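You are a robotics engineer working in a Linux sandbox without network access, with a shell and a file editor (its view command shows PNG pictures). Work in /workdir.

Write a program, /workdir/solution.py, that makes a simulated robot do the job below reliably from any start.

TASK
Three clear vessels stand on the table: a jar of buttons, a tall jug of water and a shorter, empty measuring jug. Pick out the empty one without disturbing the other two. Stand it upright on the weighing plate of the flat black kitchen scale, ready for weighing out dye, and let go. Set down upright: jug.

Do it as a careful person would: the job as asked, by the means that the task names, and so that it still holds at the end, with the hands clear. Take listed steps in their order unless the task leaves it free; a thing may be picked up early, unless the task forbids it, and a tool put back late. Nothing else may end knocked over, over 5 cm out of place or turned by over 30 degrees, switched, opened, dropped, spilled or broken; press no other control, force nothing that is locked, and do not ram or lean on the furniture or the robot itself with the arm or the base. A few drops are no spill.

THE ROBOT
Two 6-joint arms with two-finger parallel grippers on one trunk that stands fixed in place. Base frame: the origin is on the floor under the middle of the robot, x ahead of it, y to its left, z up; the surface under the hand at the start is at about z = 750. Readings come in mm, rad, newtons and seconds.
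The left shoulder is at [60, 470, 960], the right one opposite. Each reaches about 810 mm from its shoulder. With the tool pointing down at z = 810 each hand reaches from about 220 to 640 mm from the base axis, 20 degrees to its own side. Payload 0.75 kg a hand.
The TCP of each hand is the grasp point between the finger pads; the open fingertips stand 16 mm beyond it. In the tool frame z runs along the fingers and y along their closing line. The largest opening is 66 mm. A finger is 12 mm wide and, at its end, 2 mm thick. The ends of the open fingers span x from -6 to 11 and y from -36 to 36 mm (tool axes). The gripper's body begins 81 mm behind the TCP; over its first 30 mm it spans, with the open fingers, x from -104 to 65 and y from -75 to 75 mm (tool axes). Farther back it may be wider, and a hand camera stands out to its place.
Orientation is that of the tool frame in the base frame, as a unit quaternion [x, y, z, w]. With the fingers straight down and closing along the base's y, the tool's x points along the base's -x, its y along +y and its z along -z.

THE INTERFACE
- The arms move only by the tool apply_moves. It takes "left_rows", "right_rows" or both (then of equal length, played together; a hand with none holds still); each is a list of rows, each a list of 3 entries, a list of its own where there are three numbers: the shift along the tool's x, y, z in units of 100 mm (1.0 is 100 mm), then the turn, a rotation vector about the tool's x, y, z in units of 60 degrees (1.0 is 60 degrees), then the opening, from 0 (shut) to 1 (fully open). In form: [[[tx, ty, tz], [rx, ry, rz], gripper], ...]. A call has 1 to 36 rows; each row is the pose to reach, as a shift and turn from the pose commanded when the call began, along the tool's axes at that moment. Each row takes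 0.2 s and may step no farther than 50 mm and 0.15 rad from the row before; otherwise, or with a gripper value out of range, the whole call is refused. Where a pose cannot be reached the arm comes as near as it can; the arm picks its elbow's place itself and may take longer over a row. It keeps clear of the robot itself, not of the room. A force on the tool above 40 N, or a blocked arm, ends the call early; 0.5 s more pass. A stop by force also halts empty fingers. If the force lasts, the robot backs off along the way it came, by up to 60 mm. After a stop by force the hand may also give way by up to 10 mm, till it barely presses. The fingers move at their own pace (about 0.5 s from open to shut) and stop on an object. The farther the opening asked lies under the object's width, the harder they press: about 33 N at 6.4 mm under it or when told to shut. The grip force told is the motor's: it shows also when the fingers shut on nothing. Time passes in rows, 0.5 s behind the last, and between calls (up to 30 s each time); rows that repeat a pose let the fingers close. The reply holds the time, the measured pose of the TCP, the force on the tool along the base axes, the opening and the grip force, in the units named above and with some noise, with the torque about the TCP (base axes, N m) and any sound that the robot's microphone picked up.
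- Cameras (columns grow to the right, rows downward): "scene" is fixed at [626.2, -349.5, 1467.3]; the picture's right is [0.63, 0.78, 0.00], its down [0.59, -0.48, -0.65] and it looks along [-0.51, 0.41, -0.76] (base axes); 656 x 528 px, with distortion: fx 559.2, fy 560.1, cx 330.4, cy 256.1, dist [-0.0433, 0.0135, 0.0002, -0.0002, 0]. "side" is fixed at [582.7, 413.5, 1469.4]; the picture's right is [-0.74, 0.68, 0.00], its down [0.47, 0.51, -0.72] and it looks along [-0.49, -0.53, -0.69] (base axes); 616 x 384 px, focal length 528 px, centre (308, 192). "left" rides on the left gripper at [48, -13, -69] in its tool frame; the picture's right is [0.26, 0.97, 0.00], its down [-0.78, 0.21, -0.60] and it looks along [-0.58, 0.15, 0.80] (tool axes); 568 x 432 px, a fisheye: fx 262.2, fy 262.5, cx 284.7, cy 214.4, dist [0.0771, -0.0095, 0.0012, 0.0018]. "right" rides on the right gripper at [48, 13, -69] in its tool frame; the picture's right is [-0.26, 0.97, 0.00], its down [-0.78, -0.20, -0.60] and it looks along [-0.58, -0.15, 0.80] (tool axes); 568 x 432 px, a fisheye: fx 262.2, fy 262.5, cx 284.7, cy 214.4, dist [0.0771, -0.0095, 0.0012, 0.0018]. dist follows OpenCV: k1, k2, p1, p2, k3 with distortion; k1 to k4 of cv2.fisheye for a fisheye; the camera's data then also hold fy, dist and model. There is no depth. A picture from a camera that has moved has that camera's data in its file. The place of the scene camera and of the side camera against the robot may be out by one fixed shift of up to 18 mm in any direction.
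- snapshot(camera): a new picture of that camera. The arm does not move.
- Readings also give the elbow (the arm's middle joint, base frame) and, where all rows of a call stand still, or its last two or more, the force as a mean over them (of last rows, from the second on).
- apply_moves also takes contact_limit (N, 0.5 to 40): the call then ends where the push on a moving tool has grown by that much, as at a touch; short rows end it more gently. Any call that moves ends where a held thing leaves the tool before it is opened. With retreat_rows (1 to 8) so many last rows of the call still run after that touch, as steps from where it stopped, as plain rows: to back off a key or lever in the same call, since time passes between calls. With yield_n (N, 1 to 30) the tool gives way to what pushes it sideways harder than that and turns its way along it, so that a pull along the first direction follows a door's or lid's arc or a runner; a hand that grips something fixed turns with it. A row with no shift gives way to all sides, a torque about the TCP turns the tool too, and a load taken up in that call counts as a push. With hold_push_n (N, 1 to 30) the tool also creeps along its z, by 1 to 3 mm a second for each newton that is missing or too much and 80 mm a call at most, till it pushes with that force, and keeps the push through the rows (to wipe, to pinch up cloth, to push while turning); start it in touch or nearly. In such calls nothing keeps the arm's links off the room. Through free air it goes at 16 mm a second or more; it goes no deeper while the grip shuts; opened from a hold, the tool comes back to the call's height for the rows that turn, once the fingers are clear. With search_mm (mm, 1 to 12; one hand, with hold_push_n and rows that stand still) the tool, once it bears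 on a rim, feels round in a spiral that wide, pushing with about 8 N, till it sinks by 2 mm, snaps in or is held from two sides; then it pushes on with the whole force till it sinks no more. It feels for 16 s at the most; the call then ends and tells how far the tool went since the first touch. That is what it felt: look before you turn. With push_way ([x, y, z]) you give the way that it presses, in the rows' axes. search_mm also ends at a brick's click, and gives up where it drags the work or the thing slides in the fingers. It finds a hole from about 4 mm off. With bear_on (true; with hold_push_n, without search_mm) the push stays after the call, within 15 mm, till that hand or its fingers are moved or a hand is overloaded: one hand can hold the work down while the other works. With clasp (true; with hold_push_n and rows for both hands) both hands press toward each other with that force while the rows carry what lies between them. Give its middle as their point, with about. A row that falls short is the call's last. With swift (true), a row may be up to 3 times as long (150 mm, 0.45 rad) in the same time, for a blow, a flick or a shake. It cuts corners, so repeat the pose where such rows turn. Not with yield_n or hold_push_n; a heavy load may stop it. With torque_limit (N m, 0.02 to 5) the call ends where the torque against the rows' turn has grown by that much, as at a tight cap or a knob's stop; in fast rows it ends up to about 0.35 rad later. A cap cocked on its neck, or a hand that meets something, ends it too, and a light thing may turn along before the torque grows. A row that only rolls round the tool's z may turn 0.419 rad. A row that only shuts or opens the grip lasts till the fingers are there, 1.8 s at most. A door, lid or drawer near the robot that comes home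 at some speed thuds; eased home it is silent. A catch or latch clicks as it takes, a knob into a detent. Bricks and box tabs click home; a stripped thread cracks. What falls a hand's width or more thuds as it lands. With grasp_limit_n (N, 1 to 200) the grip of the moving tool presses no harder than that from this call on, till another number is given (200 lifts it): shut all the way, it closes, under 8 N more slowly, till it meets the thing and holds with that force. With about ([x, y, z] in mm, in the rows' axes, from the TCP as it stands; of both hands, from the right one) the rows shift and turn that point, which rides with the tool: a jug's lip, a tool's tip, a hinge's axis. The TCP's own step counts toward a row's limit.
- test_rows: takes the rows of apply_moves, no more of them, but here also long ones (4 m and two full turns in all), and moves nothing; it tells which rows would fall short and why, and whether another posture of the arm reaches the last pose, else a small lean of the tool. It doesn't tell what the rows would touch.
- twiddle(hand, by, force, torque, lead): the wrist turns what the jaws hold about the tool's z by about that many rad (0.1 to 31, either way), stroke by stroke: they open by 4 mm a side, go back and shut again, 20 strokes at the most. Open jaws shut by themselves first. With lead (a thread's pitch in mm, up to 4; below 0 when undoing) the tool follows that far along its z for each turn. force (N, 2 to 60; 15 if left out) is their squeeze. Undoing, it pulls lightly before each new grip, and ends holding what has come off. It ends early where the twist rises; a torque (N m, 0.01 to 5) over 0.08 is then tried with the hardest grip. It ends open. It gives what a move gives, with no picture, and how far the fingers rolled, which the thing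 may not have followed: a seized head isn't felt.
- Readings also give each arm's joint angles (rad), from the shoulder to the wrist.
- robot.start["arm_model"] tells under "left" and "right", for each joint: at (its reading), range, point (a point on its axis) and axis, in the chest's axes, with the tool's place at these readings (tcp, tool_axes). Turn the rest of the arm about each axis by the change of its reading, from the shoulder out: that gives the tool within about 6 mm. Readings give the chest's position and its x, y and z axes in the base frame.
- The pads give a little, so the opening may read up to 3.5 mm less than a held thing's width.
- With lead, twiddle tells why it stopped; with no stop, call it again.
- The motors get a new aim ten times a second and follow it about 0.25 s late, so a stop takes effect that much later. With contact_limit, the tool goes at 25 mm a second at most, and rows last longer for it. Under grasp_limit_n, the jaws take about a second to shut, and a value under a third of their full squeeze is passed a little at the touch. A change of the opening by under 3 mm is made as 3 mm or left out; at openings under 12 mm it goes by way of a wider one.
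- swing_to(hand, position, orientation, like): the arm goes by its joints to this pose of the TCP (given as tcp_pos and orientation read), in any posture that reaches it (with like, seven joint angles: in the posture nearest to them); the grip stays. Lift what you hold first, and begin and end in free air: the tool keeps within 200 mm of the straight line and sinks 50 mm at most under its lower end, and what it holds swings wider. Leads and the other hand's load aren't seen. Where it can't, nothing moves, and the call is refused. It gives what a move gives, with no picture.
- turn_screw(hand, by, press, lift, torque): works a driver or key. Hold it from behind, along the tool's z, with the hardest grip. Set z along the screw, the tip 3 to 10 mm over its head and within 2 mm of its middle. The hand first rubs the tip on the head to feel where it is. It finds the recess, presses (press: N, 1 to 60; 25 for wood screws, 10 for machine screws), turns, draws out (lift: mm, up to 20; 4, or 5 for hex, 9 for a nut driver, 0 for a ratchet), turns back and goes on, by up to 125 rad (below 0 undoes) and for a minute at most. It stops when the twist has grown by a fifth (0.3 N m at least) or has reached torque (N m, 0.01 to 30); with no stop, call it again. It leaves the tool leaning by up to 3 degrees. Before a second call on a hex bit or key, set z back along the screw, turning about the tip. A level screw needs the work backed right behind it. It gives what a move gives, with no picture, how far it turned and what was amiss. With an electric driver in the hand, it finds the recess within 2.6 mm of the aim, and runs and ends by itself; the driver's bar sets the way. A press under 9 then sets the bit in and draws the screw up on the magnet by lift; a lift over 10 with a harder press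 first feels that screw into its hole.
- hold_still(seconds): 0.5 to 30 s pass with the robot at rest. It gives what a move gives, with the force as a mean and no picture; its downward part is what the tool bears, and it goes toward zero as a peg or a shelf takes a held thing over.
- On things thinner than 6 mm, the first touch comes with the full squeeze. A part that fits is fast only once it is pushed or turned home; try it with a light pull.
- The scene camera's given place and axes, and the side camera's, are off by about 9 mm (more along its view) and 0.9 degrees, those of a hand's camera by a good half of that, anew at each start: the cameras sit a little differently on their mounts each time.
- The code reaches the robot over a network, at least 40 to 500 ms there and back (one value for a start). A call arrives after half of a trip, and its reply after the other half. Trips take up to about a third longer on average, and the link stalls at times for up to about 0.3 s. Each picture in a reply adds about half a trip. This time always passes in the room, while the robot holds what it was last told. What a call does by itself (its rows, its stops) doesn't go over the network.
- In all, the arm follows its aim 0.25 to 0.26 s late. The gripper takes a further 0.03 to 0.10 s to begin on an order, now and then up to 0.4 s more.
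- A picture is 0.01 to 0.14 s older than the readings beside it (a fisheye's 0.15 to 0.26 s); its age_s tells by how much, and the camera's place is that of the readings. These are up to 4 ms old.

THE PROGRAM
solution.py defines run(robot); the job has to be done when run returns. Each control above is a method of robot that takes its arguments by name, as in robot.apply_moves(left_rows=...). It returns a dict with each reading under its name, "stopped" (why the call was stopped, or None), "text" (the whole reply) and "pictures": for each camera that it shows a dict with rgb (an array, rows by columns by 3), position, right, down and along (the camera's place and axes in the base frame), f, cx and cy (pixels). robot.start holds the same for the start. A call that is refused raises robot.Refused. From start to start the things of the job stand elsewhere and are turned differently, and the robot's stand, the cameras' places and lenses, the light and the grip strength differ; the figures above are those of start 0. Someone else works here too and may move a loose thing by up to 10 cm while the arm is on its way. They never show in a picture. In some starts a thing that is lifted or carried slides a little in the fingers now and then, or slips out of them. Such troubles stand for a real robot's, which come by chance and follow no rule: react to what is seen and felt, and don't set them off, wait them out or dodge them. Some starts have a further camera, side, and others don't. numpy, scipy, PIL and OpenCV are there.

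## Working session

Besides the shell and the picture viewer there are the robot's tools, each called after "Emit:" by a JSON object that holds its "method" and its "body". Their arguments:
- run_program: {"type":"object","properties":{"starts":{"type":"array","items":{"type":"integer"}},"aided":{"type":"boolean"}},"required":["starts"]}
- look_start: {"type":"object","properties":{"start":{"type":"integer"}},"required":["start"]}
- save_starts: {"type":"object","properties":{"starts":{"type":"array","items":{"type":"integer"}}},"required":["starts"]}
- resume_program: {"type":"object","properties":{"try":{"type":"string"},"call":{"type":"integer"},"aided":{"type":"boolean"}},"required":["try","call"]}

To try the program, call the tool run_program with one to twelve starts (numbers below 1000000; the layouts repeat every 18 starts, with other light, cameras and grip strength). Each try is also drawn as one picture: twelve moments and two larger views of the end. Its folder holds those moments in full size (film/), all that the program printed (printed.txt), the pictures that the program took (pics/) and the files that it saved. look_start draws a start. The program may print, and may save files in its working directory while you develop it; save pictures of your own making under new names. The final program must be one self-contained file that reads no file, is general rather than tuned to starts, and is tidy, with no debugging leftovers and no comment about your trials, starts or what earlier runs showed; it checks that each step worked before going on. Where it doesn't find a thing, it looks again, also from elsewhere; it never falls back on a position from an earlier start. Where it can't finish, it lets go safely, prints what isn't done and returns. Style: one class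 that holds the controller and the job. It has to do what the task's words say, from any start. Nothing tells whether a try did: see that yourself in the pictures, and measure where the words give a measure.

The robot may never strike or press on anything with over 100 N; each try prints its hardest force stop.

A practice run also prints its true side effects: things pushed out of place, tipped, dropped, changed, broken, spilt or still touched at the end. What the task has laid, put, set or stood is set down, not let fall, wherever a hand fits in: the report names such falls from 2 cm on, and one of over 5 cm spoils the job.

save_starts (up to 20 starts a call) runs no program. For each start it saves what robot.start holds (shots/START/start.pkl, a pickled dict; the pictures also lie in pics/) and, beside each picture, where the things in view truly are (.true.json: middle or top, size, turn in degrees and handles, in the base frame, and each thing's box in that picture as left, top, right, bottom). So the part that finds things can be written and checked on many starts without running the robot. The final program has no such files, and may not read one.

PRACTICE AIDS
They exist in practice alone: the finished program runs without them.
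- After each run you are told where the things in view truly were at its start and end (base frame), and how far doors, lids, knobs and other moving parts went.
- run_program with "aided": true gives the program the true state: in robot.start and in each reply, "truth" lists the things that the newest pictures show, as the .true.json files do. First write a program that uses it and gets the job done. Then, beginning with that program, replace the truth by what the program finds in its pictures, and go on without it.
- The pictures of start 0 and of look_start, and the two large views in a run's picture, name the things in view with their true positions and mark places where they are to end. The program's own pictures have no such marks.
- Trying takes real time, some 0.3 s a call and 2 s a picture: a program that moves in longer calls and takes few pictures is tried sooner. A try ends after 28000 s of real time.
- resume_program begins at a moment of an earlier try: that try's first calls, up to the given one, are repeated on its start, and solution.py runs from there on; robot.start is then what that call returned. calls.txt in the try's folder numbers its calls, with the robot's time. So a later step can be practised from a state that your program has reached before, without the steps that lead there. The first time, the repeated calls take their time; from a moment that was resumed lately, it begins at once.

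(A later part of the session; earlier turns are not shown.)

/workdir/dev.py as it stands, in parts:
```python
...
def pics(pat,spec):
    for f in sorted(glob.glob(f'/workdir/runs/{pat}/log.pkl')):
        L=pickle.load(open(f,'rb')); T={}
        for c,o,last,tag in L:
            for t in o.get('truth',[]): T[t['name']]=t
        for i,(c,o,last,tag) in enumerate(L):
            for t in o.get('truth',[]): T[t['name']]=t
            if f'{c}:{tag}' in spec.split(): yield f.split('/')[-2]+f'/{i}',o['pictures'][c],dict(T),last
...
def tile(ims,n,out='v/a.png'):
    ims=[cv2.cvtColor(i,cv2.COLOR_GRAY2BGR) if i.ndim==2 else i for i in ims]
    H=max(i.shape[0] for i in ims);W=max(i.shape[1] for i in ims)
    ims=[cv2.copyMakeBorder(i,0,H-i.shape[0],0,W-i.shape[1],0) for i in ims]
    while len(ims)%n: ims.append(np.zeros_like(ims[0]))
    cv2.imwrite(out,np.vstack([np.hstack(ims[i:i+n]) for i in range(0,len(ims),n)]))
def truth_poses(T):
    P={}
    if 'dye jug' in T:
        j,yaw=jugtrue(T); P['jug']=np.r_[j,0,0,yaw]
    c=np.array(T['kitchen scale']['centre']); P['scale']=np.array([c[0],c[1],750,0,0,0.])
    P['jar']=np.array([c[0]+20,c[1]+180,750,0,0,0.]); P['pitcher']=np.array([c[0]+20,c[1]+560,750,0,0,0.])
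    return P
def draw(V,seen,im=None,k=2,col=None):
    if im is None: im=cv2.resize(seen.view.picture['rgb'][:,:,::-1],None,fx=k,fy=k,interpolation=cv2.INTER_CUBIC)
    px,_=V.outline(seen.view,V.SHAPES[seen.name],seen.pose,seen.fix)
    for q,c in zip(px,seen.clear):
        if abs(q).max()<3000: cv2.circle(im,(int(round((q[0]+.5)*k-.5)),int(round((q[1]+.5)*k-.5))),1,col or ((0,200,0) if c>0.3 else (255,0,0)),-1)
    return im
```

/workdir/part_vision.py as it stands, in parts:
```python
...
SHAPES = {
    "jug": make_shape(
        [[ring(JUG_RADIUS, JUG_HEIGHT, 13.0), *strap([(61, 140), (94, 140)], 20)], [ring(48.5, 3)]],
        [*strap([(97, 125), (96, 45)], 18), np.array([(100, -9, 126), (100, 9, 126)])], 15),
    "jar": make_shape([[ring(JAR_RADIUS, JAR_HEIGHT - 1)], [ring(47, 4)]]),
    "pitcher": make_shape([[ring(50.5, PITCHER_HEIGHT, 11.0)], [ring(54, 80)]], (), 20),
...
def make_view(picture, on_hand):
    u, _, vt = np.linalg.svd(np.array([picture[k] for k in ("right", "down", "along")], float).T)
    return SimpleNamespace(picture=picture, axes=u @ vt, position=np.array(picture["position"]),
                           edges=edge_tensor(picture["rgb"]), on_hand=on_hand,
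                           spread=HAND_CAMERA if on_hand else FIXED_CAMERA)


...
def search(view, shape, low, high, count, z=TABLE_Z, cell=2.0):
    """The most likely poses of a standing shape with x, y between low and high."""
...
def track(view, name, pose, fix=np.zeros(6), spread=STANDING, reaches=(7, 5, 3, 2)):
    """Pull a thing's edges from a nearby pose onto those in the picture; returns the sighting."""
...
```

```bash
cd /workdir && ls && cat part_vision.py && cat dev.py && cat t3.py
```

```text
crop.py
dev.py
mont.py
part_vision.py
pick.py
pics
runs
sheet.py
shots
solution.py
start0
summ.py
t1.py
t2.py
t3.py
v
from types import SimpleNamespace

import cv2
import numpy as np
from scipy import fft
from scipy.spatial.transform import Rotation, Slerp

TABLE_Z = 750.0
UP = np.array([0.0, 0.0, 1.0])

# ---------------------------------------------------------------------------------------------
# Shapes (mm).  A thing's pose is [x, y, z, tip about x, tip about y, yaw]: the middle of its
# foot and three angles in degrees.  Handles lie along a thing's +x, the scale's display at -x.
# ---------------------------------------------------------------------------------------------
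JUG_HEIGHT, JUG_RADIUS, JUG_HANDLE = 145.0, 58.5, 101.0
JAR_HEIGHT, JAR_RADIUS = 180.0, 50.0
PITCHER_HEIGHT, PITCHER_RADIUS, PITCHER_HANDLE = 210.0, 60.0, 111.0
SCALE_HEIGHT, PLATE_OFFSET = 18.0, 18.0


def ring(radius, z, spout=0.0):
    """A level circle, drawn out to a spout on its -x side."""
    angle = np.radians(np.arange(0, 361, 3))
    r = radius + spout * np.exp(-((angle - np.pi) / 0.36) ** 2)
    return np.column_stack([r * np.cos(angle), r * np.sin(angle), np.full(len(angle), z)])


def rounded_box(length, width, corner, z, x=0.0):
    """A level rectangle with round corners."""
    points = [(x + sx * (length / 2 - corner) + corner * np.cos(a),
               sy * (width / 2 - corner) + corner * np.sin(a), z)
              for k, (sx, sy) in enumerate([(1, 1), (-1, 1), (-1, -1), (1, -1)])
              for a in np.radians(90 * k + np.arange(0, 91, 15))]
    return np.array(points + points[:1])


def strap(profile, width):
    """The two edges of a handle with this (radius, z) profile."""
    return [np.array([(r, side * width / 2, z) for r, z in profile]) for side in (-1, 1)]


def make_shape(levels, others=(), yaw_step=360, spacing=4.0):
    """Evenly spaced points and tangents on a thing's edges.

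    levels are groups of edges, each group at one height; a picture is searched for these.
    others only take part in the fit.
    """
    points, tangents, curves, level = [], [], [], []
    edges = [(k, e) for k, group in enumerate(levels) for e in group] + [(-1, e) for e in others]
    for index, (k, edge) in enumerate(edges):
        run = np.r_[0, np.cumsum(np.linalg.norm(np.diff(edge, axis=0), axis=1))]
        knots = np.linspace(0, run[-1], int(round(run[-1] / spacing)) + 1)
        even = np.column_stack([np.interp(knots, run, edge[:, i]) for i in range(3)])
        step = np.diff(even, axis=0)
        points.append(even[:-1] + step / 2)
        tangents.append(step / np.linalg.norm(step, axis=1, keepdims=True))
        curves += [index] * len(step)
        level += [k] * len(step)
    points, curves = np.vstack(points), np.array(curves)
    near = np.exp(-0.5 * (np.linalg.norm(points[:, None] - points, axis=2) / spacing / 1.3) ** 2)
    near *= curves[:, None] == curves
    return SimpleNamespace(points=points, tangents=np.vstack(tangents), level=np.array(level),
                           curve=curves, yaws=np.arange(0, 360, yaw_step),
                           along=near / near.sum(axis=1, keepdims=True))


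SHAPES = {
    "jug": make_shape(
        [[ring(JUG_RADIUS, JUG_HEIGHT, 13.0), *strap([(61, 140), (94, 140)], 20)], [ring(48.5, 3)]],
        [*strap([(97, 125), (96, 45)], 18), np.array([(100, -9, 126), (100, 9, 126)])], 15),
    "jar": make_shape([[ring(JAR_RADIUS, JAR_HEIGHT - 1)], [ring(47, 4)]]),
    "pitcher": make_shape([[ring(50.5, PITCHER_HEIGHT, 11.0)], [ring(54, 80)]], (), 20),
    "scale": make_shape([[rounded_box(220, 170, 16, SCALE_HEIGHT),
                          rounded_box(26, 60, 1, SCALE_HEIGHT, -87)]], (), 5, 5.0),
}

# How far poses and cameras may be from what is expected of them (mm and degrees).
STANDING = np.array([200, 200, 0.5, 0.1, 0.1, 60])
HELD = np.array([200, 200, 8, 4, 4, 60])
HAND_CAMERA = np.array([6, 6, 6, 2.5, 2.5, 3.0])
FIXED_CAMERA = np.array([14, 14, 16, 0.8, 0.8, 0.6])


def bearing(degrees):
    return np.array([np.cos(np.radians(degrees)), np.sin(np.radians(degrees)), 0.0])


def azimuth(vector):
    return np.degrees(np.arctan2(vector[1], vector[0]))


def wrap(degrees):
    return (degrees + 180) % 360 - 180


def apart(a, b):
    return float(np.hypot(a[0] - b[0], a[1] - b[1]))


def turn_of(pose):
    tip = cv2.Rodrigues(np.radians([pose[3], pose[4], 0.0]))[0]
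    return tip @ cv2.Rodrigues(np.radians([0.0, 0.0, pose[5]]))[0]


def placed(pose, points):
    return points @ turn_of(pose).T + pose[:3]


# ---------------------------------------------------------------------------------------------
# Pictures.  A view's "fix" is the shift and turn, laid out like a pose, that takes the camera
# from where it is said to be to where it truly is.
# ---------------------------------------------------------------------------------------------
def blur(image, sigma):
    return cv2.GaussianBlur(image, (0, 0), sigma)


def edge_tensor(rgb):
    """Edge strength by direction, measured against the colour changes usual nearby.

    This mutes wood grain and leaves the faint grey edges of clear things standing out.
    """
    smooth = blur(rgb.astype(np.float32), 0.9)
    gx, gy = cv2.Sobel(smooth, -1, 1, 0, scale=1 / 8), cv2.Sobel(smooth, -1, 0, 1, scale=1 / 8)
    outer = gx[..., :, None] * gx[..., None, :] + gy[..., :, None] * gy[..., None, :]
    height, width = rgb.shape[:2]
    small = (width // 4, height // 4)
    weight = 1 / (1 + np.einsum("...ii", outer) / 25)
    for _ in range(2):
        sums = np.dstack([outer.reshape(height, width, 9) * weight[..., None], weight])
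        sums = blur(cv2.resize(sums, small, interpolation=cv2.INTER_AREA), 2.5)
        usual = (sums[..., :9] / sums[..., 9:]).reshape(*sums.shape[:2], 3, 3) + 0.05 * np.eye(3)
        metric = np.linalg.inv(usual).reshape(*sums.shape[:2], 9).astype(np.float32)
        metric = cv2.resize(metric, (width, height)).reshape(outer.shape)
        weight = 1 / (1 + (metric * outer).sum(axis=(2, 3)) / 3)
    xx, xy, yy = (np.einsum("...i,...ij,...j", a, metric, b)
                  for a, b in ((gx, gx), (gx, gy), (gy, gy)))
    return blur(np.dstack([xx - yy, 2 * xy, xx + yy]), 0.9)


def make_view(picture, on_hand):
    u, _, vt = np.linalg.svd(np.array([picture[k] for k in ("right", "down", "along")], float).T)
    return SimpleNamespace(picture=picture, axes=u @ vt, position=np.array(picture["position"]),
                           edges=edge_tensor(picture["rgb"]), on_hand=on_hand,
                           spread=HAND_CAMERA if on_hand else FIXED_CAMERA)


def project(view, points, fix=np.zeros(6)):
    """Pixels of base-frame points."""
    picture = view.picture
    local = (points - view.position - fix[:3]) @ (turn_of(fix) @ view.axes)
    x, y, z = local[..., 0], local[..., 1], local[..., 2]
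    if picture.get("model") == "fisheye":
        radius = np.hypot(x, y) + 1e-9
        theta = np.minimum(np.arctan2(radius, z), 1.6)
        gain = theta * np.polyval(np.r_[picture["dist"][::-1], 1], theta ** 2) / radius
        x, y = x * gain, y * gain
    else:
        k1, k2, p1, p2, k3 = picture.get("dist", np.zeros(5))
        x, y = x / np.maximum(z, 1), y / np.maximum(z, 1)
        r2 = np.minimum(x * x + y * y, 1.5)
        gain = 1 + r2 * (k1 + r2 * (k2 + r2 * k3))
        x, y = (x * gain + 2 * p1 * x * y + p2 * (r2 + 2 * x * x),
                y * gain + 2 * p2 * x * y + p1 * (r2 + 2 * y * y))
    return np.stack([picture["f"] * x + picture["cx"],
                     picture.get("fy", picture["f"]) * y + picture["cy"]], axis=-1)


def sample(image, pixels):
    pixels = np.clip(pixels, -10, 5000).astype(np.float32)
    return cv2.remap(image, pixels[..., 0], pixels[..., 1], cv2.INTER_LINEAR)


def outline(view, shape, pose, fix):
    """Pixels and unit normals of a shape's edge points."""
    pixels = project(view, placed(pose, shape.points), fix)
    step = project(view, placed(pose, shape.points + 0.5 * shape.tangents), fix) - pixels
    return pixels, step[:, ::-1] * [1, -1] / (np.linalg.norm(step, axis=1, keepdims=True) + 1e-9)


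def support(view, pixels, normals, offsets):
    """How clear an edge runs across each normal at each offset along it, from 0 to 1."""
    edge = sample(view.edges, pixels[:, None] + offsets[:, None] * normals[:, None])
    nx, ny = normals[:, :1], normals[:, 1:]
    aligned = np.maximum(edge[..., 0] * (nx * nx - ny * ny) + edge[..., 1] * 2 * nx * ny, 0)
    total = edge[..., 2] + 1e-6
    return (aligned / total) ** 4 * total / (total + 8)


def search(view, shape, low, high, count, z=TABLE_Z, cell=2.0):
    """The most likely poses of a standing shape with x, y between low and high."""
    margin = int(np.abs(shape.points[:, :2]).max() * 1.3 / cell)
    xs, ys = (np.arange(a - margin * cell, b + margin * cell, cell) for a, b in zip(low, high))
    size = [fft.next_fast_len(len(xs)), fft.next_fast_len(len(ys))]
    grid = np.dstack([*np.meshgrid(xs, ys, indexing="ij"), np.zeros((len(xs), len(ys)))])
    slack = np.ones((2 * int((9 if view.on_hand else 4) / cell) + 1,) * 2, np.uint8)
    total, yaw = 0, None
    for level in range(shape.level.max() + 1):
        points, tangents = shape.points[shape.level == level], shape.tangents[shape.level == level]
        pixels = project(view, grid + UP * (z + points[:, 2].mean()))
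        edge = sample(view.edges, pixels)
        angle = np.arctan2(edge[..., 1], edge[..., 0]) / 2
        across = pixels[..., 0] * 0j
        for axis, unit in ((0, 1), (1, 1j)):
            slope = np.gradient(pixels, axis=axis)
            across += unit * (slope[..., 0] * np.cos(angle) + slope[..., 1] * np.sin(angle))
        strength = np.hypot(edge[..., 0], edge[..., 1]) / (edge[..., 2] + 8)
        field = fft.fft2((strength * np.exp(2j * np.angle(across))).astype(np.complex64), size)
        scores = []
        for turn in np.exp(1j * np.radians(shape.yaws if level == 0 else [0])):
            spot = (points[:, 0] + 1j * points[:, 1]) * turn / cell
            kernel = np.zeros(size, np.complex64)
            np.add.at(kernel, (np.rint(spot.real).astype(int), np.rint(spot.imag).astype(int)),
                      -((tangents[:, 0] + 1j * tangents[:, 1]) * turn) ** 2)
            scores.append(fft.ifft2(field * fft.fft2(kernel).conj()).real / len(points))
        if level == 0:
            total, yaw = np.max(scores, axis=0), shape.yaws[np.argmax(scores, axis=0)]
        else:
            total = total + 0.6 * cv2.dilate(scores[0], slack)
    total = total[:len(xs), :len(ys)]
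    total[:margin] = total[-margin:] = total[:, :margin] = total[:, -margin:] = -1
    poses = []
    for _ in range(count):
        i, j = np.unravel_index(total.argmax(), total.shape)
        poses.append(np.array([xs[i], ys[j], z, 0, 0, yaw[i, j]]))
        cv2.circle(total, (int(j), int(i)), int(20 / cell), -1, -1)
    return poses


def adjust(sightings, expected, spreads, rounds=6):
    """Poses of things and fixes of views that together fit the sightings' matched edge points.

    expected and spreads hold, by name, each thing's likely pose and how far it may be from that.
    Returns the poses by name and the fixes by id of view.
    """
    views = {id(s.view): s.view for s in sightings}
    slot = {key: slice(6 * i, 6 * i + 6) for i, key in enumerate([*expected, *views])}
    prior = np.concatenate([*expected.values(), *[np.zeros(6) for _ in views]])
    stiffness = np.concatenate([*spreads.values(), *[v.spread for v in views.values()]]) ** -2.0
    state = prior.copy()
    for s in sightings[::-1]:
        state[slot[s.name]], state[slot[id(s.view)]] = s.pose, s.fix
    for k in range(rounds):
        hessian, gradient = np.diag(stiffness), stiffness * (state - prior)
        for s in sightings:
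            index = np.r_[slot[s.name], slot[id(s.view)]]
            misses = np.array([
                ((project(s.view, placed(x[:6], SHAPES[s.name].points), x[6:]) - s.pixels)
                 * s.normals).sum(axis=1)
                for x in state[index] + np.vstack([np.zeros(12), 0.01 * np.eye(12)])])
            slope = (misses[1:] - misses[0]) / 0.01
            weight = s.weights / (1 + (misses[0] / (1.0 + 2.0 ** (rounds - 2 - k))) ** 2)
            hessian[np.ix_(index, index)] += slope * weight @ slope.T
            gradient[index] += slope @ (weight * misses[0])
        state -= np.linalg.solve(hessian, gradient)
    return {name: state[slot[name]] for name in expected}, {key: state[slot[key]] for key in views}


def track(view, name, pose, fix=np.zeros(6), spread=STANDING, reaches=(7, 5, 3, 2)):
    """Pull a thing's edges from a nearby pose onto those in the picture; returns the sighting."""
    shape = SHAPES[name]
    seen = SimpleNamespace(view=view, name=name, pose=pose, fix=fix)
    for reach in reaches:
        pixels, seen.normals = outline(view, shape, seen.pose, seen.fix)
        offsets = np.arange(-reach, reach + 0.1, 0.25)
        clear = shape.along @ support(view, pixels, seen.normals, offsets)
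        best = (clear * np.exp(-0.25 * (offsets / reach) ** 2)).argmax(axis=1)
        seen.pixels = pixels + offsets[best, None] * seen.normals
        seen.weights = 0.5 * clear.max(axis=1) ** 2
        poses, fixes = adjust([seen], {name: pose}, {name: spread}, rounds=3)
        seen.pose, seen.fix = poses[name], fixes[id(view)]
    pixels, normals = outline(view, shape, seen.pose, seen.fix)
    seen.clear = support(view, pixels, normals, np.array([-0.75, 0, 0.75])).max(axis=1)
    seen.score = float(seen.clear.mean() - 0.004 * ((seen.fix / view.spread) ** 2).sum())
    return seen
import pickle,json,glob,cv2,numpy as np
from scipy.spatial.transform import Rotation as Rot
from scipy.optimize import least_squares
def Rm(p):
    M=np.array([p['right'],p['down'],p['along']],float).T
    u,_,v=np.linalg.svd(M); return u@v
def proj(p,X,R=None,C=None):
    R=Rm(p) if R is None else R; C=np.array(p['position']) if C is None else C
    q=(np.asarray(X,float)-C)@R
    if p.get('model')=='fisheye':
        r=np.hypot(q[...,0],q[...,1])+1e-9; th=np.arctan2(r,q[...,2]); k=p['dist']; t2=th*th
        d=th*(1+t2*(k[0]+t2*(k[1]+t2*(k[2]+t2*k[3]))))/r; x=q[...,0]*d; y=q[...,1]*d
    else:
        x=q[...,0]/q[...,2]; y=q[...,1]/q[...,2]
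        if 'dist' in p:
            k1,k2,p1,p2,k3=p['dist']; r2=x*x+y*y; g=1+r2*(k1+r2*(k2+r2*k3))
            x,y=x*g+2*p1*x*y+p2*(r2+2*x*x), y*g+p1*(r2+2*y*y)+2*p2*x*y
    return np.stack([p['f']*x+p['cx'],p.get('fy',p['f'])*y+p['cy']],-1)
def corners(t):
    s=np.array(t['size'])/2
    a=np.linspace(0,2*np.pi,72,endpoint=False)
    if t['name'] in('lid','button jar'):
        return np.array([[50*np.cos(x)+t['centre'][0],50*np.sin(x)+t['centre'][1],z] for x in a for z in t['foot_top_z']])
    if t['name']=='kitchen scale':
        r=15
        c=np.array([[np.sign(np.cos(x+.01))*(s[0]-r)+r*np.cos(x),np.sign(np.sin(x+.01))*(s[1]-r)+r*np.sin(x),z] for x in a for z in(-6,9)])
        return Rot.from_euler('z',t['yaw'],degrees=True).apply(c)+t['centre']
    c=np.array([[a,b,d] for a in(-1,1) for b in(-1,1) for d in(-1,1)])*s
    return Rot.from_euler('z',t['yaw'],degrees=True).apply(c)+t['centre']
def truecam(p,things,verbose=False):
    H,W=p['rgb'].shape[:2]; X=[];U=[];B=[]
    for t in things:
        if 'box' not in t: continue
        b=t['box']
        if b[0]<=0 or b[1]<=0 or b[2]>=W-1 or b[3]>=H-1: continue
        if t['name']=='button' or 'key' in t['name'] or 'tare' in t['name']:
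            X.append(t['centre']);U.append([(b[0]+b[2])/2,(b[1]+b[3])/2])
        elif t['name'] in('kitchen scale','lid') : B.append((corners(t),b,t['name']))
    R0=Rm(p);C0=np.array(p['position'])
    def f(v):
        R=Rot.from_rotvec(v[:3],degrees=True).as_matrix()@R0;C=C0+v[3:]
        r=[v[:3]/8,v[3:]/20]
        if X: r.append((proj(p,X,R,C)-U).ravel())
        for c,b,n in B:
            u=proj(p,c,R,C); r.append(np.r_[u.min(0),u.max(0)]-b)
        return np.concatenate(r)
    s=least_squares(f,np.zeros(6),loss='soft_l1')
    if verbose: print(np.round(s.fun[6:],1),[b[2] for b in B])
    v=s.x
    return Rot.from_rotvec(v[:3],degrees=True).as_matrix()@R0,C0+v[3:],v,np.sqrt(np.mean(s.fun[6:]**2)) if len(s.fun)>6 else 99,len(s.fun)-6
def start(s):
    d=pickle.load(open(f'/workdir/shots/{s}/start.pkl','rb'))
    T={c:json.load(open(f'/workdir/shots/{s}/pics/000_{c}.true.json'))['things'] for c in d['pictures']}
    return d,T
def ortho(p,z,c,half,res=1.0,R=None,C=None,yaw=0):
    g=np.arange(-half,half+1e-6,res); a,b=np.meshgrid(g,g)
    co,si=np.cos(np.radians(yaw)),np.sin(np.radians(yaw))
    X=np.stack([c[0]+a*co+b*si,c[1]+a*si-b*co,np.full_like(a,z)],-1)
    u=proj(p,X,R,C).astype(np.float32)
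    return cv2.remap(p['rgb'][:,:,::-1].copy(),u[...,0],u[...,1],cv2.INTER_CUBIC)
def pics(pat,spec):
    for f in sorted(glob.glob(f'/workdir/runs/{pat}/log.pkl')):
        L=pickle.load(open(f,'rb')); T={}
        for c,o,last,tag in L:
            for t in o.get('truth',[]): T[t['name']]=t
        for i,(c,o,last,tag) in enumerate(L):
            for t in o.get('truth',[]): T[t['name']]=t
            if f'{c}:{tag}' in spec.split(): yield f.split('/')[-2]+f'/{i}',o['pictures'][c],dict(T),last
def u2(a): return np.array([np.cos(np.radians(a)),np.sin(np.radians(a)),0])
def jugtrue(T):
    t=T['dye jug']; return np.array(t['centre'])-14.5*u2(t['yaw'])-[0,0,72],t['yaw']
def tile(ims,n,out='v/a.png'):
    ims=[cv2.cvtColor(i,cv2.COLOR_GRAY2BGR) if i.ndim==2 else i for i in ims]
    H=max(i.shape[0] for i in ims);W=max(i.shape[1] for i in ims)
    ims=[cv2.copyMakeBorder(i,0,H-i.shape[0],0,W-i.shape[1],0) for i in ims]
    while len(ims)%n: ims.append(np.zeros_like(ims[0]))
    cv2.imwrite(out,np.vstack([np.hstack(ims[i:i+n]) for i in range(0,len(ims),n)]))
def truth_poses(T):
    P={}
    if 'dye jug' in T:
        j,yaw=jugtrue(T); P['jug']=np.r_[j,0,0,yaw]
    c=np.array(T['kitchen scale']['centre']); P['scale']=np.array([c[0],c[1],750,0,0,0.])
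    P['jar']=np.array([c[0]+20,c[1]+180,750,0,0,0.]); P['pitcher']=np.array([c[0]+20,c[1]+560,750,0,0,0.])
    return P
def draw(V,seen,im=None,k=2,col=None):
    if im is None: im=cv2.resize(seen.view.picture['rgb'][:,:,::-1],None,fx=k,fy=k,interpolation=cv2.INTER_CUBIC)
    px,_=V.outline(seen.view,V.SHAPES[seen.name],seen.pose,seen.fix)
    for q,c in zip(px,seen.clear):
        if abs(q).max()<3000: cv2.circle(im,(int(round((q[0]+.5)*k-.5)),int(round((q[1]+.5)*k-.5))),1,col or ((0,200,0) if c>0.3 else (255,0,0)),-1)
    return im
from dev import *
import part_vision as V,time,sys
np.set_printoptions(suppress=True,linewidth=200)
for n,p,T,last in pics('004_start*',sys.argv[1]):
    t0=time.time(); v=V.make_view(p,p.get('model')=='fisheye'); P=truth_poses(T); t1=time.time()
    out=f'{n:16s}'
    for name in V.SHAPES:
        S=[V.track(v,name,c) for c in V.search(v,V.SHAPES[name],(150,-400),(600,650),4)]
        good=[s for s in S if V.apart(s.pose,P[name])<45]; bad=[s for s in S if V.apart(s.pose,P[name])>=45]
        g=max(good,key=lambda s:s.score,default=None); b=max(bad,key=lambda s:s.score,default=None)
        out+=f'| {name[:3]} '+(f'{g.score:.2f} {V.apart(g.pose,P[name]):2.0f} {V.wrap(g.pose[5]-P[name][5]):4.0f}' if g else '--          ')
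        out+=' x'+(f'{b.score:.2f}'+(min(P,key=lambda k:V.apart(P[k],b.pose))[:3] if min(V.apart(P[k],b.pose) for k in P)<50 else '   ') if b else '       ')
    print(out,f'{t1-t0:.1f} {time.time()-t1:.1f}')
```

```bash
cd /workdir && cat solution.py && cat pick.py && ls runs runs/004_start2 | head -60
```

```text
import pickle, time, builtins
LOG=[]
def print(*a): LOG.append(' '.join(str(x) for x in a))
import numpy as np
from scipy.spatial.transform import Rotation as Rot, Slerp
np.set_printoptions(suppress=True,linewidth=200)
def frame(heading, tilt, lean=0.0):
    base = Rot.from_quat([0,1,0,0])
    return Rot.from_euler('z',heading,degrees=True)*Rot.from_euler('x',lean,degrees=True)*Rot.from_euler('y',-tilt,degrees=True)*base
def u(a): return np.array([np.cos(np.radians(a)),np.sin(np.radians(a)),0])
def wrap(a): return (a+180)%360-180
SH=np.array([60,470,960.])
def hold(axis,h,tilt,depth=20):
    R=frame(h,tilt,4.0)
    return np.array([axis[0],axis[1],axis[2]+145-depth])+57.5*u(h-90)+u(h)*(6+12*np.tan(np.radians(tilt))),R
class X:
    def __init__(s,robot):
        s.r=robot; s.last=robot.start; s.log=[]; s.T={}
        s.cmd={h:s.pose(h) for h in('left','right')}
        s.grip={'left':1.0,'right':1.0}; s.upd(robot.start)
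    def pose(s,h): return np.array(s.last[h+'_tcp_pos']),Rot.from_quat(s.last[h+'_orientation'])
    def upd(s,o):
        for t in o['truth']: s.T[t['name']]=t
    def jug(s):
        t=s.T['dye jug']; return np.array(t['centre'])-14.5*u(t['yaw'])-[0,0,72],t['yaw']
    def go(s,h,p,R,g=None,step=25,tag='',**k):
        p0,R0=s.cmd[h]; g=s.grip[h] if g is None else g
        d=R0.inv().apply(np.array(p)-p0); w=(R0.inv()*R).as_rotvec()
        n=int(max(1,np.ceil(np.linalg.norm(d)/step),np.ceil(np.linalg.norm(w)/0.1)))
        rows=[[list(d*i/n/100),list(w*i/n/(np.pi/3)),g] for i in range(1,n+1)]
        rows+= [rows[-1]]
        o=s.r.apply_moves(**{h+'_rows':rows},**k)
        s.cmd[h]=(np.array(p,float),R); s.grip[h]=g; s.last=o; s.upd(o)
        e=np.array(o[h+'_tcp_pos'])-p; er=(Rot.from_quat(o[h+'_orientation'])*R.inv()).as_rotvec(degrees=True)
        t=s.T['dye jug']
        extra=[l for l in o['text'].split('\n') if not l.startswith(('left_','right_','time','chest','left joints','right joints'))]
        print(o['time'],tag,np.round(p),'err',e.round(1),er.round(1),'F',o[h+'_wrist_force'],'w',o[h+'_width'],o[h+'_grasp_force'],'q',np.round(o[h+'_joint angles'],2)[[0,1,3,4,5,6]],'JUG',s.jug()[0].round(),t['yaw'],t['tilt'],o['stopped'] or '',(extra if not o['stopped'] else '') or '')
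        if o['stopped']: s.cmd[h]=s.pose(h)
        return o
    def snap(s,c,tag=''):
        o=s.r.snapshot(camera=c); s.upd(o); s.log.append((c,o,s.last,tag)); return o

def run(robot):
    x=X(robot)
    p,R=x.cmd['left']; x.go('left',[p[0],p[1],1100],R)
    p,R=x.cmd['right']; x.go('right',[p[0],p[1],1080],R)
    jar=np.array(x.T['button jar']['centre']); jar[2]=750
    pan=np.array(x.T['kitchen scale pan']['top'])
    x.go('right',pan+[-20,-200,260],frame(75,25))
    x.go('left',[jar[0]-80,jar[1]+190,1150],frame(0,0)); x.snap('left','survey')
    x.snap('scene','survey'); x.snap('right','survey')
    if 'side' in robot.start['pictures']: x.snap('side','survey')
    j,yaw=x.jug()
    x.go('left',[j[0]-10,j[1]-10,1070],frame(0,-10)); x.snap('left','top')
    for tilt in range(15,46,5):
        ok=[]
        for hp in range(-120,-60,5):
            p,R=hold(pan+[0,0,35],hp,tilt); ok.append((np.linalg.norm(p-R.apply([0,0,200])-SH),hp))
        d,hp=min(ok)
        if d<590: break
    print('tilt',tilt,hp,d)
    for attempt in range(4):
        j,yaw=x.jug()
        cand=[h for h in range(-110,20,5) if 60<=abs(wrap(h-90-yaw))<=120]
        h=min(cand,key=lambda h:abs(h+50)+0.7*abs(abs(wrap(h-90-yaw))-90))
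        p,R=hold(j,h,tilt); z=R.apply([0,0,1])
        x.go('left',p+[0,0,100]-z*70,R,1.0,tag='high'); x.snap('left','high')
        x.go('left',p+[0,0,25]-z*45,R,1.0,tag='pre'); x.snap('left','pre')
        if np.linalg.norm(x.jug()[0]-j)>5: continue
        x.go('left',p,R,0.85,step=12,tag='down')
        e=p-x.pose('left')[0]; x.go('left',p+e,R,tag='fix'); x.snap('left','down')
        x.go('left',p+e,R,0.0,tag='shut')
        o=x.go('left',p+[0,0,55],R,step=10,tag='lift'); x.snap('left','lift')
        if o['stopped'] or x.jug()[0][2]<770:
            p1,R1=x.pose('left'); x.go('left',p1,R1,1.0); x.go('left',p1+[0,0,80],R1); x.snap('left','lost'); continue
        a0=np.degrees(np.arctan2(*(j-jar)[1::-1])); r0=np.linalg.norm((j-jar)[:2]); lost=False
        for a in np.linspace(a0,-90,9)[1:]:
            f=(a0-a)/(a0+90)
            r=np.interp(a,[-90,-35,35,max(a0,36)],[180,145,145,r0])
            p,R=hold(jar+r*u(a)+[0,0,55],np.interp(f,[0,0.45,1],[h,-75,hp]),tilt)
            o=x.go('left',p,R,step=20,tag='carry')
            if o['stopped'] or x.jug()[0][2]<765: lost=True; break
        x.snap('left','over'); x.snap('scene','over'); x.snap('right','over')
        if lost:
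            p1,R1=x.pose('left'); x.go('left',p1,R1,1.0); x.go('left',p1+[0,0,80],R1); x.snap('left','lost'); continue
        p,R=hold(pan,hp,tilt)
        x.go('left',p+[0,0,20],R,step=8,tag='low')
        x.go('left',p+[0,0,-15],R,step=4,tag='touch',contact_limit=6)
        p,R=x.cmd['left']
        x.go('left',p,R,0.7,tag='open'); x.go('left',p-R.apply([0,0,50])+[0,0,25],R,tag='back')
        x.go('left',p-R.apply([0,0,80])+[0,0,80],R,tag='away')
        x.go('left',[jar[0]-60,jar[1],1100],frame(-70,0),tag='home'); x.snap('left','end'); x.snap('scene','end'); x.snap('right','end')
        print('END offset',(x.jug()[0]-pan).round(1))
        break
    pickle.dump(x.log,open('log.pkl','wb')); open('log.txt','w').write('\n'.join(LOG)+'\n')
import pickle,sys,cv2,numpy as np,glob
# usage: pick.py runglob cam:tag [cam:tag...]
ims=[]
for spec in sys.argv[2:]:
  for f in sorted(glob.glob(sys.argv[1]+'/log.pkl')):
    L=pickle.load(open(f,'rb'))
    for i,(c,o,last,tag) in enumerate(L):
        if f'{c}:{tag}'==spec:
            im=cv2.resize(o['pictures'][c]['rgb'][:,:,::-1],(400,304),interpolation=cv2.INTER_AREA)
            cv2.putText(im,f'{f.split("/")[1]} {i} {c} {tag}',(5,295),0,0.5,(0,255,0),1); ims.append(im); break
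while len(ims)%5: ims.append(np.zeros_like(ims[0]))
cv2.imwrite('v/a.png',np.vstack([np.hstack(ims[i:i+5]) for i in range(0,len(ims),5)]))
runs:
002_start0
003_start1
003_start7
004_start10
004_start11
004_start12
004_start2
004_start3
004_start4
004_start5
004_start6
004_start8
004_start9

runs/004_start2:
calls.txt
film
film.png
log.pkl
log.txt
pics
printed.txt
solution.py
```

```bash
cd /workdir && cat > t4.py <<'EOF'
from dev import *
import part_vision as V,time,sys
np.set_printoptions(suppress=True,linewidth=200)
ims=[]
sel=sys.argv[2].split(',') if len(sys.argv)>2 else None
for n,p,T,last in pics('004_start*',sys.argv[1]):
    if sel and n.split('/')[0].replace('004_start','') not in sel: continue
    v=V.make_view(p,p.get('model')=='fisheye'); P=truth_poses(T)
    im=None
    for name in V.SHAPES:
        S=[V.track(v,name,c) for c in V.search(v,V.SHAPES[name],P[name][:2]-40,P[name][:2]+40,2)]
        g=max(S,key=lambda s:s.score)
        im=draw(V,g,im)
    ims.append(im)
tile(ims,2)
EOF
python3 t4.py left:survey 2,3,5,8; cat shots/0/pics/000_scene.true.json | head -c 2500
```

```text
{"time_s": 0.0, "things": [{"name": "dye jug", "centre": [281.0, 172.0, 822.0], "size": [173.0, 120.0, 145.0], "yaw": -177.0, "tilt": 0, "foot_top_z": [750.0, 895.0], "handles": [[201.0, 168.0, 830.0]], "box": [410, 160, 517, 279]}, {"name": "kitchen scale pan", "top": [338.0, -140.0, 768.0], "size": [146.0, 140.0], "yaw": -90.0}, {"name": "lid", "centre": [340.0, 40.0, 917.0], "size": [100.0, 100.0, 25.0], "yaw": -90.0, "tilt": 0, "foot_top_z": [904.0, 930.0], "box": [392, 206, 474, 275]}, {"name": "button jar", "centre": [340.0, 40.0, 832.0], "size": [100.0, 100.0, 164.0], "yaw": -90.0, "tilt": 0, "foot_top_z": [750.0, 914.0], "box": [383, 238, 470, 344]}, {"name": "kitchen scale",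 "centre": [320.0, -140.0, 759.0], "size": [170.0, 220.0, 18.0], "yaw": -90.0, "tilt": 0, "foot_top_z": [750.0, 768.0], "box": [220, 292, 409, 469]}, {"name": "kitchen scale tare button", "centre": [234.0, -195.0, 769.0], "handles": [[234.0, -195.0, 771.0]], "moves": "slides", "axis": [0.0, 0.0, -1.0], "now": -0.0, "shut_open": [0.0, 2.0], "box": [236, 343, 249, 355]}, {"name": "button", "centre": [328.0, 19.0, 757.0], "size": [22.0, 21.0, 4.0], "yaw": -160.0, "tilt": 0, "foot_top_z": [755.0, 759.0], "box": [394, 309, 408, 322]}, {"name": "button", "centre": [352.0, 19.0, 757.0], "size": [22.0, 21.0, 4.0], "yaw": -110.0, "tilt": 0, "foot_top_z": [755.0, 759.0], "box": [405, 320, 421, 333]}, {"name": "button", "centre": [316.0, 40.0, 757.0], "size": [22.0, 21.0, 4.0], "yaw": 150.0, "tilt": 0, "foot_top_z": [755.0, 759.0], "box": [398, 297, 413, 309]}, {"name": "button", "centre": [340.0, 40.0, 757.0], "size": [22.0, 21.0, 4.0], "yaw": 0.0, "tilt": 0, "foot_top_z": [755.0, 759.0], "box": [410, 307, 424, 320]}, {"name": "button", "centre": [328.0, 61.0, 757.0], "size": [22.0, 21.0, 4.0], "yaw": 100.0, "tilt": 0, "foot_top_z": [755.0, 759.0], "box": [414, 295, 429, 307]}, {"name": "button", "centre": [365.0, 40.0, 757.0], "size": [22.0, 21.0, 4.0], "yaw": -60.0, "tilt": 0, "foot_top_z": [755.0, 759.0], "box": [422, 318, 437, 330]}, {"name": "button", "centre": [352.0, 61.0, 757.0], "size": [22.0, 21.0, 4.0], "yaw": 50.0, "tilt": 0, "foot_top_z": [755.0, 759.0], "box": [426, 305, 440, 318]}, {"name": "row counter reset key", "centre": [459.0, 180.0, 771.0], "moves": "slides", "axis": [0.0, 0.0, -1.0], "now": -0.0, "shut_open": [0.0, 2.0], "box": [540, 305, 549, 313]}, {"name": "row counter count key", "centre": [459.0, 214.0, 771.0], "moves": "slides", "axis": [0.0, 0.0, -1.0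], "now
```

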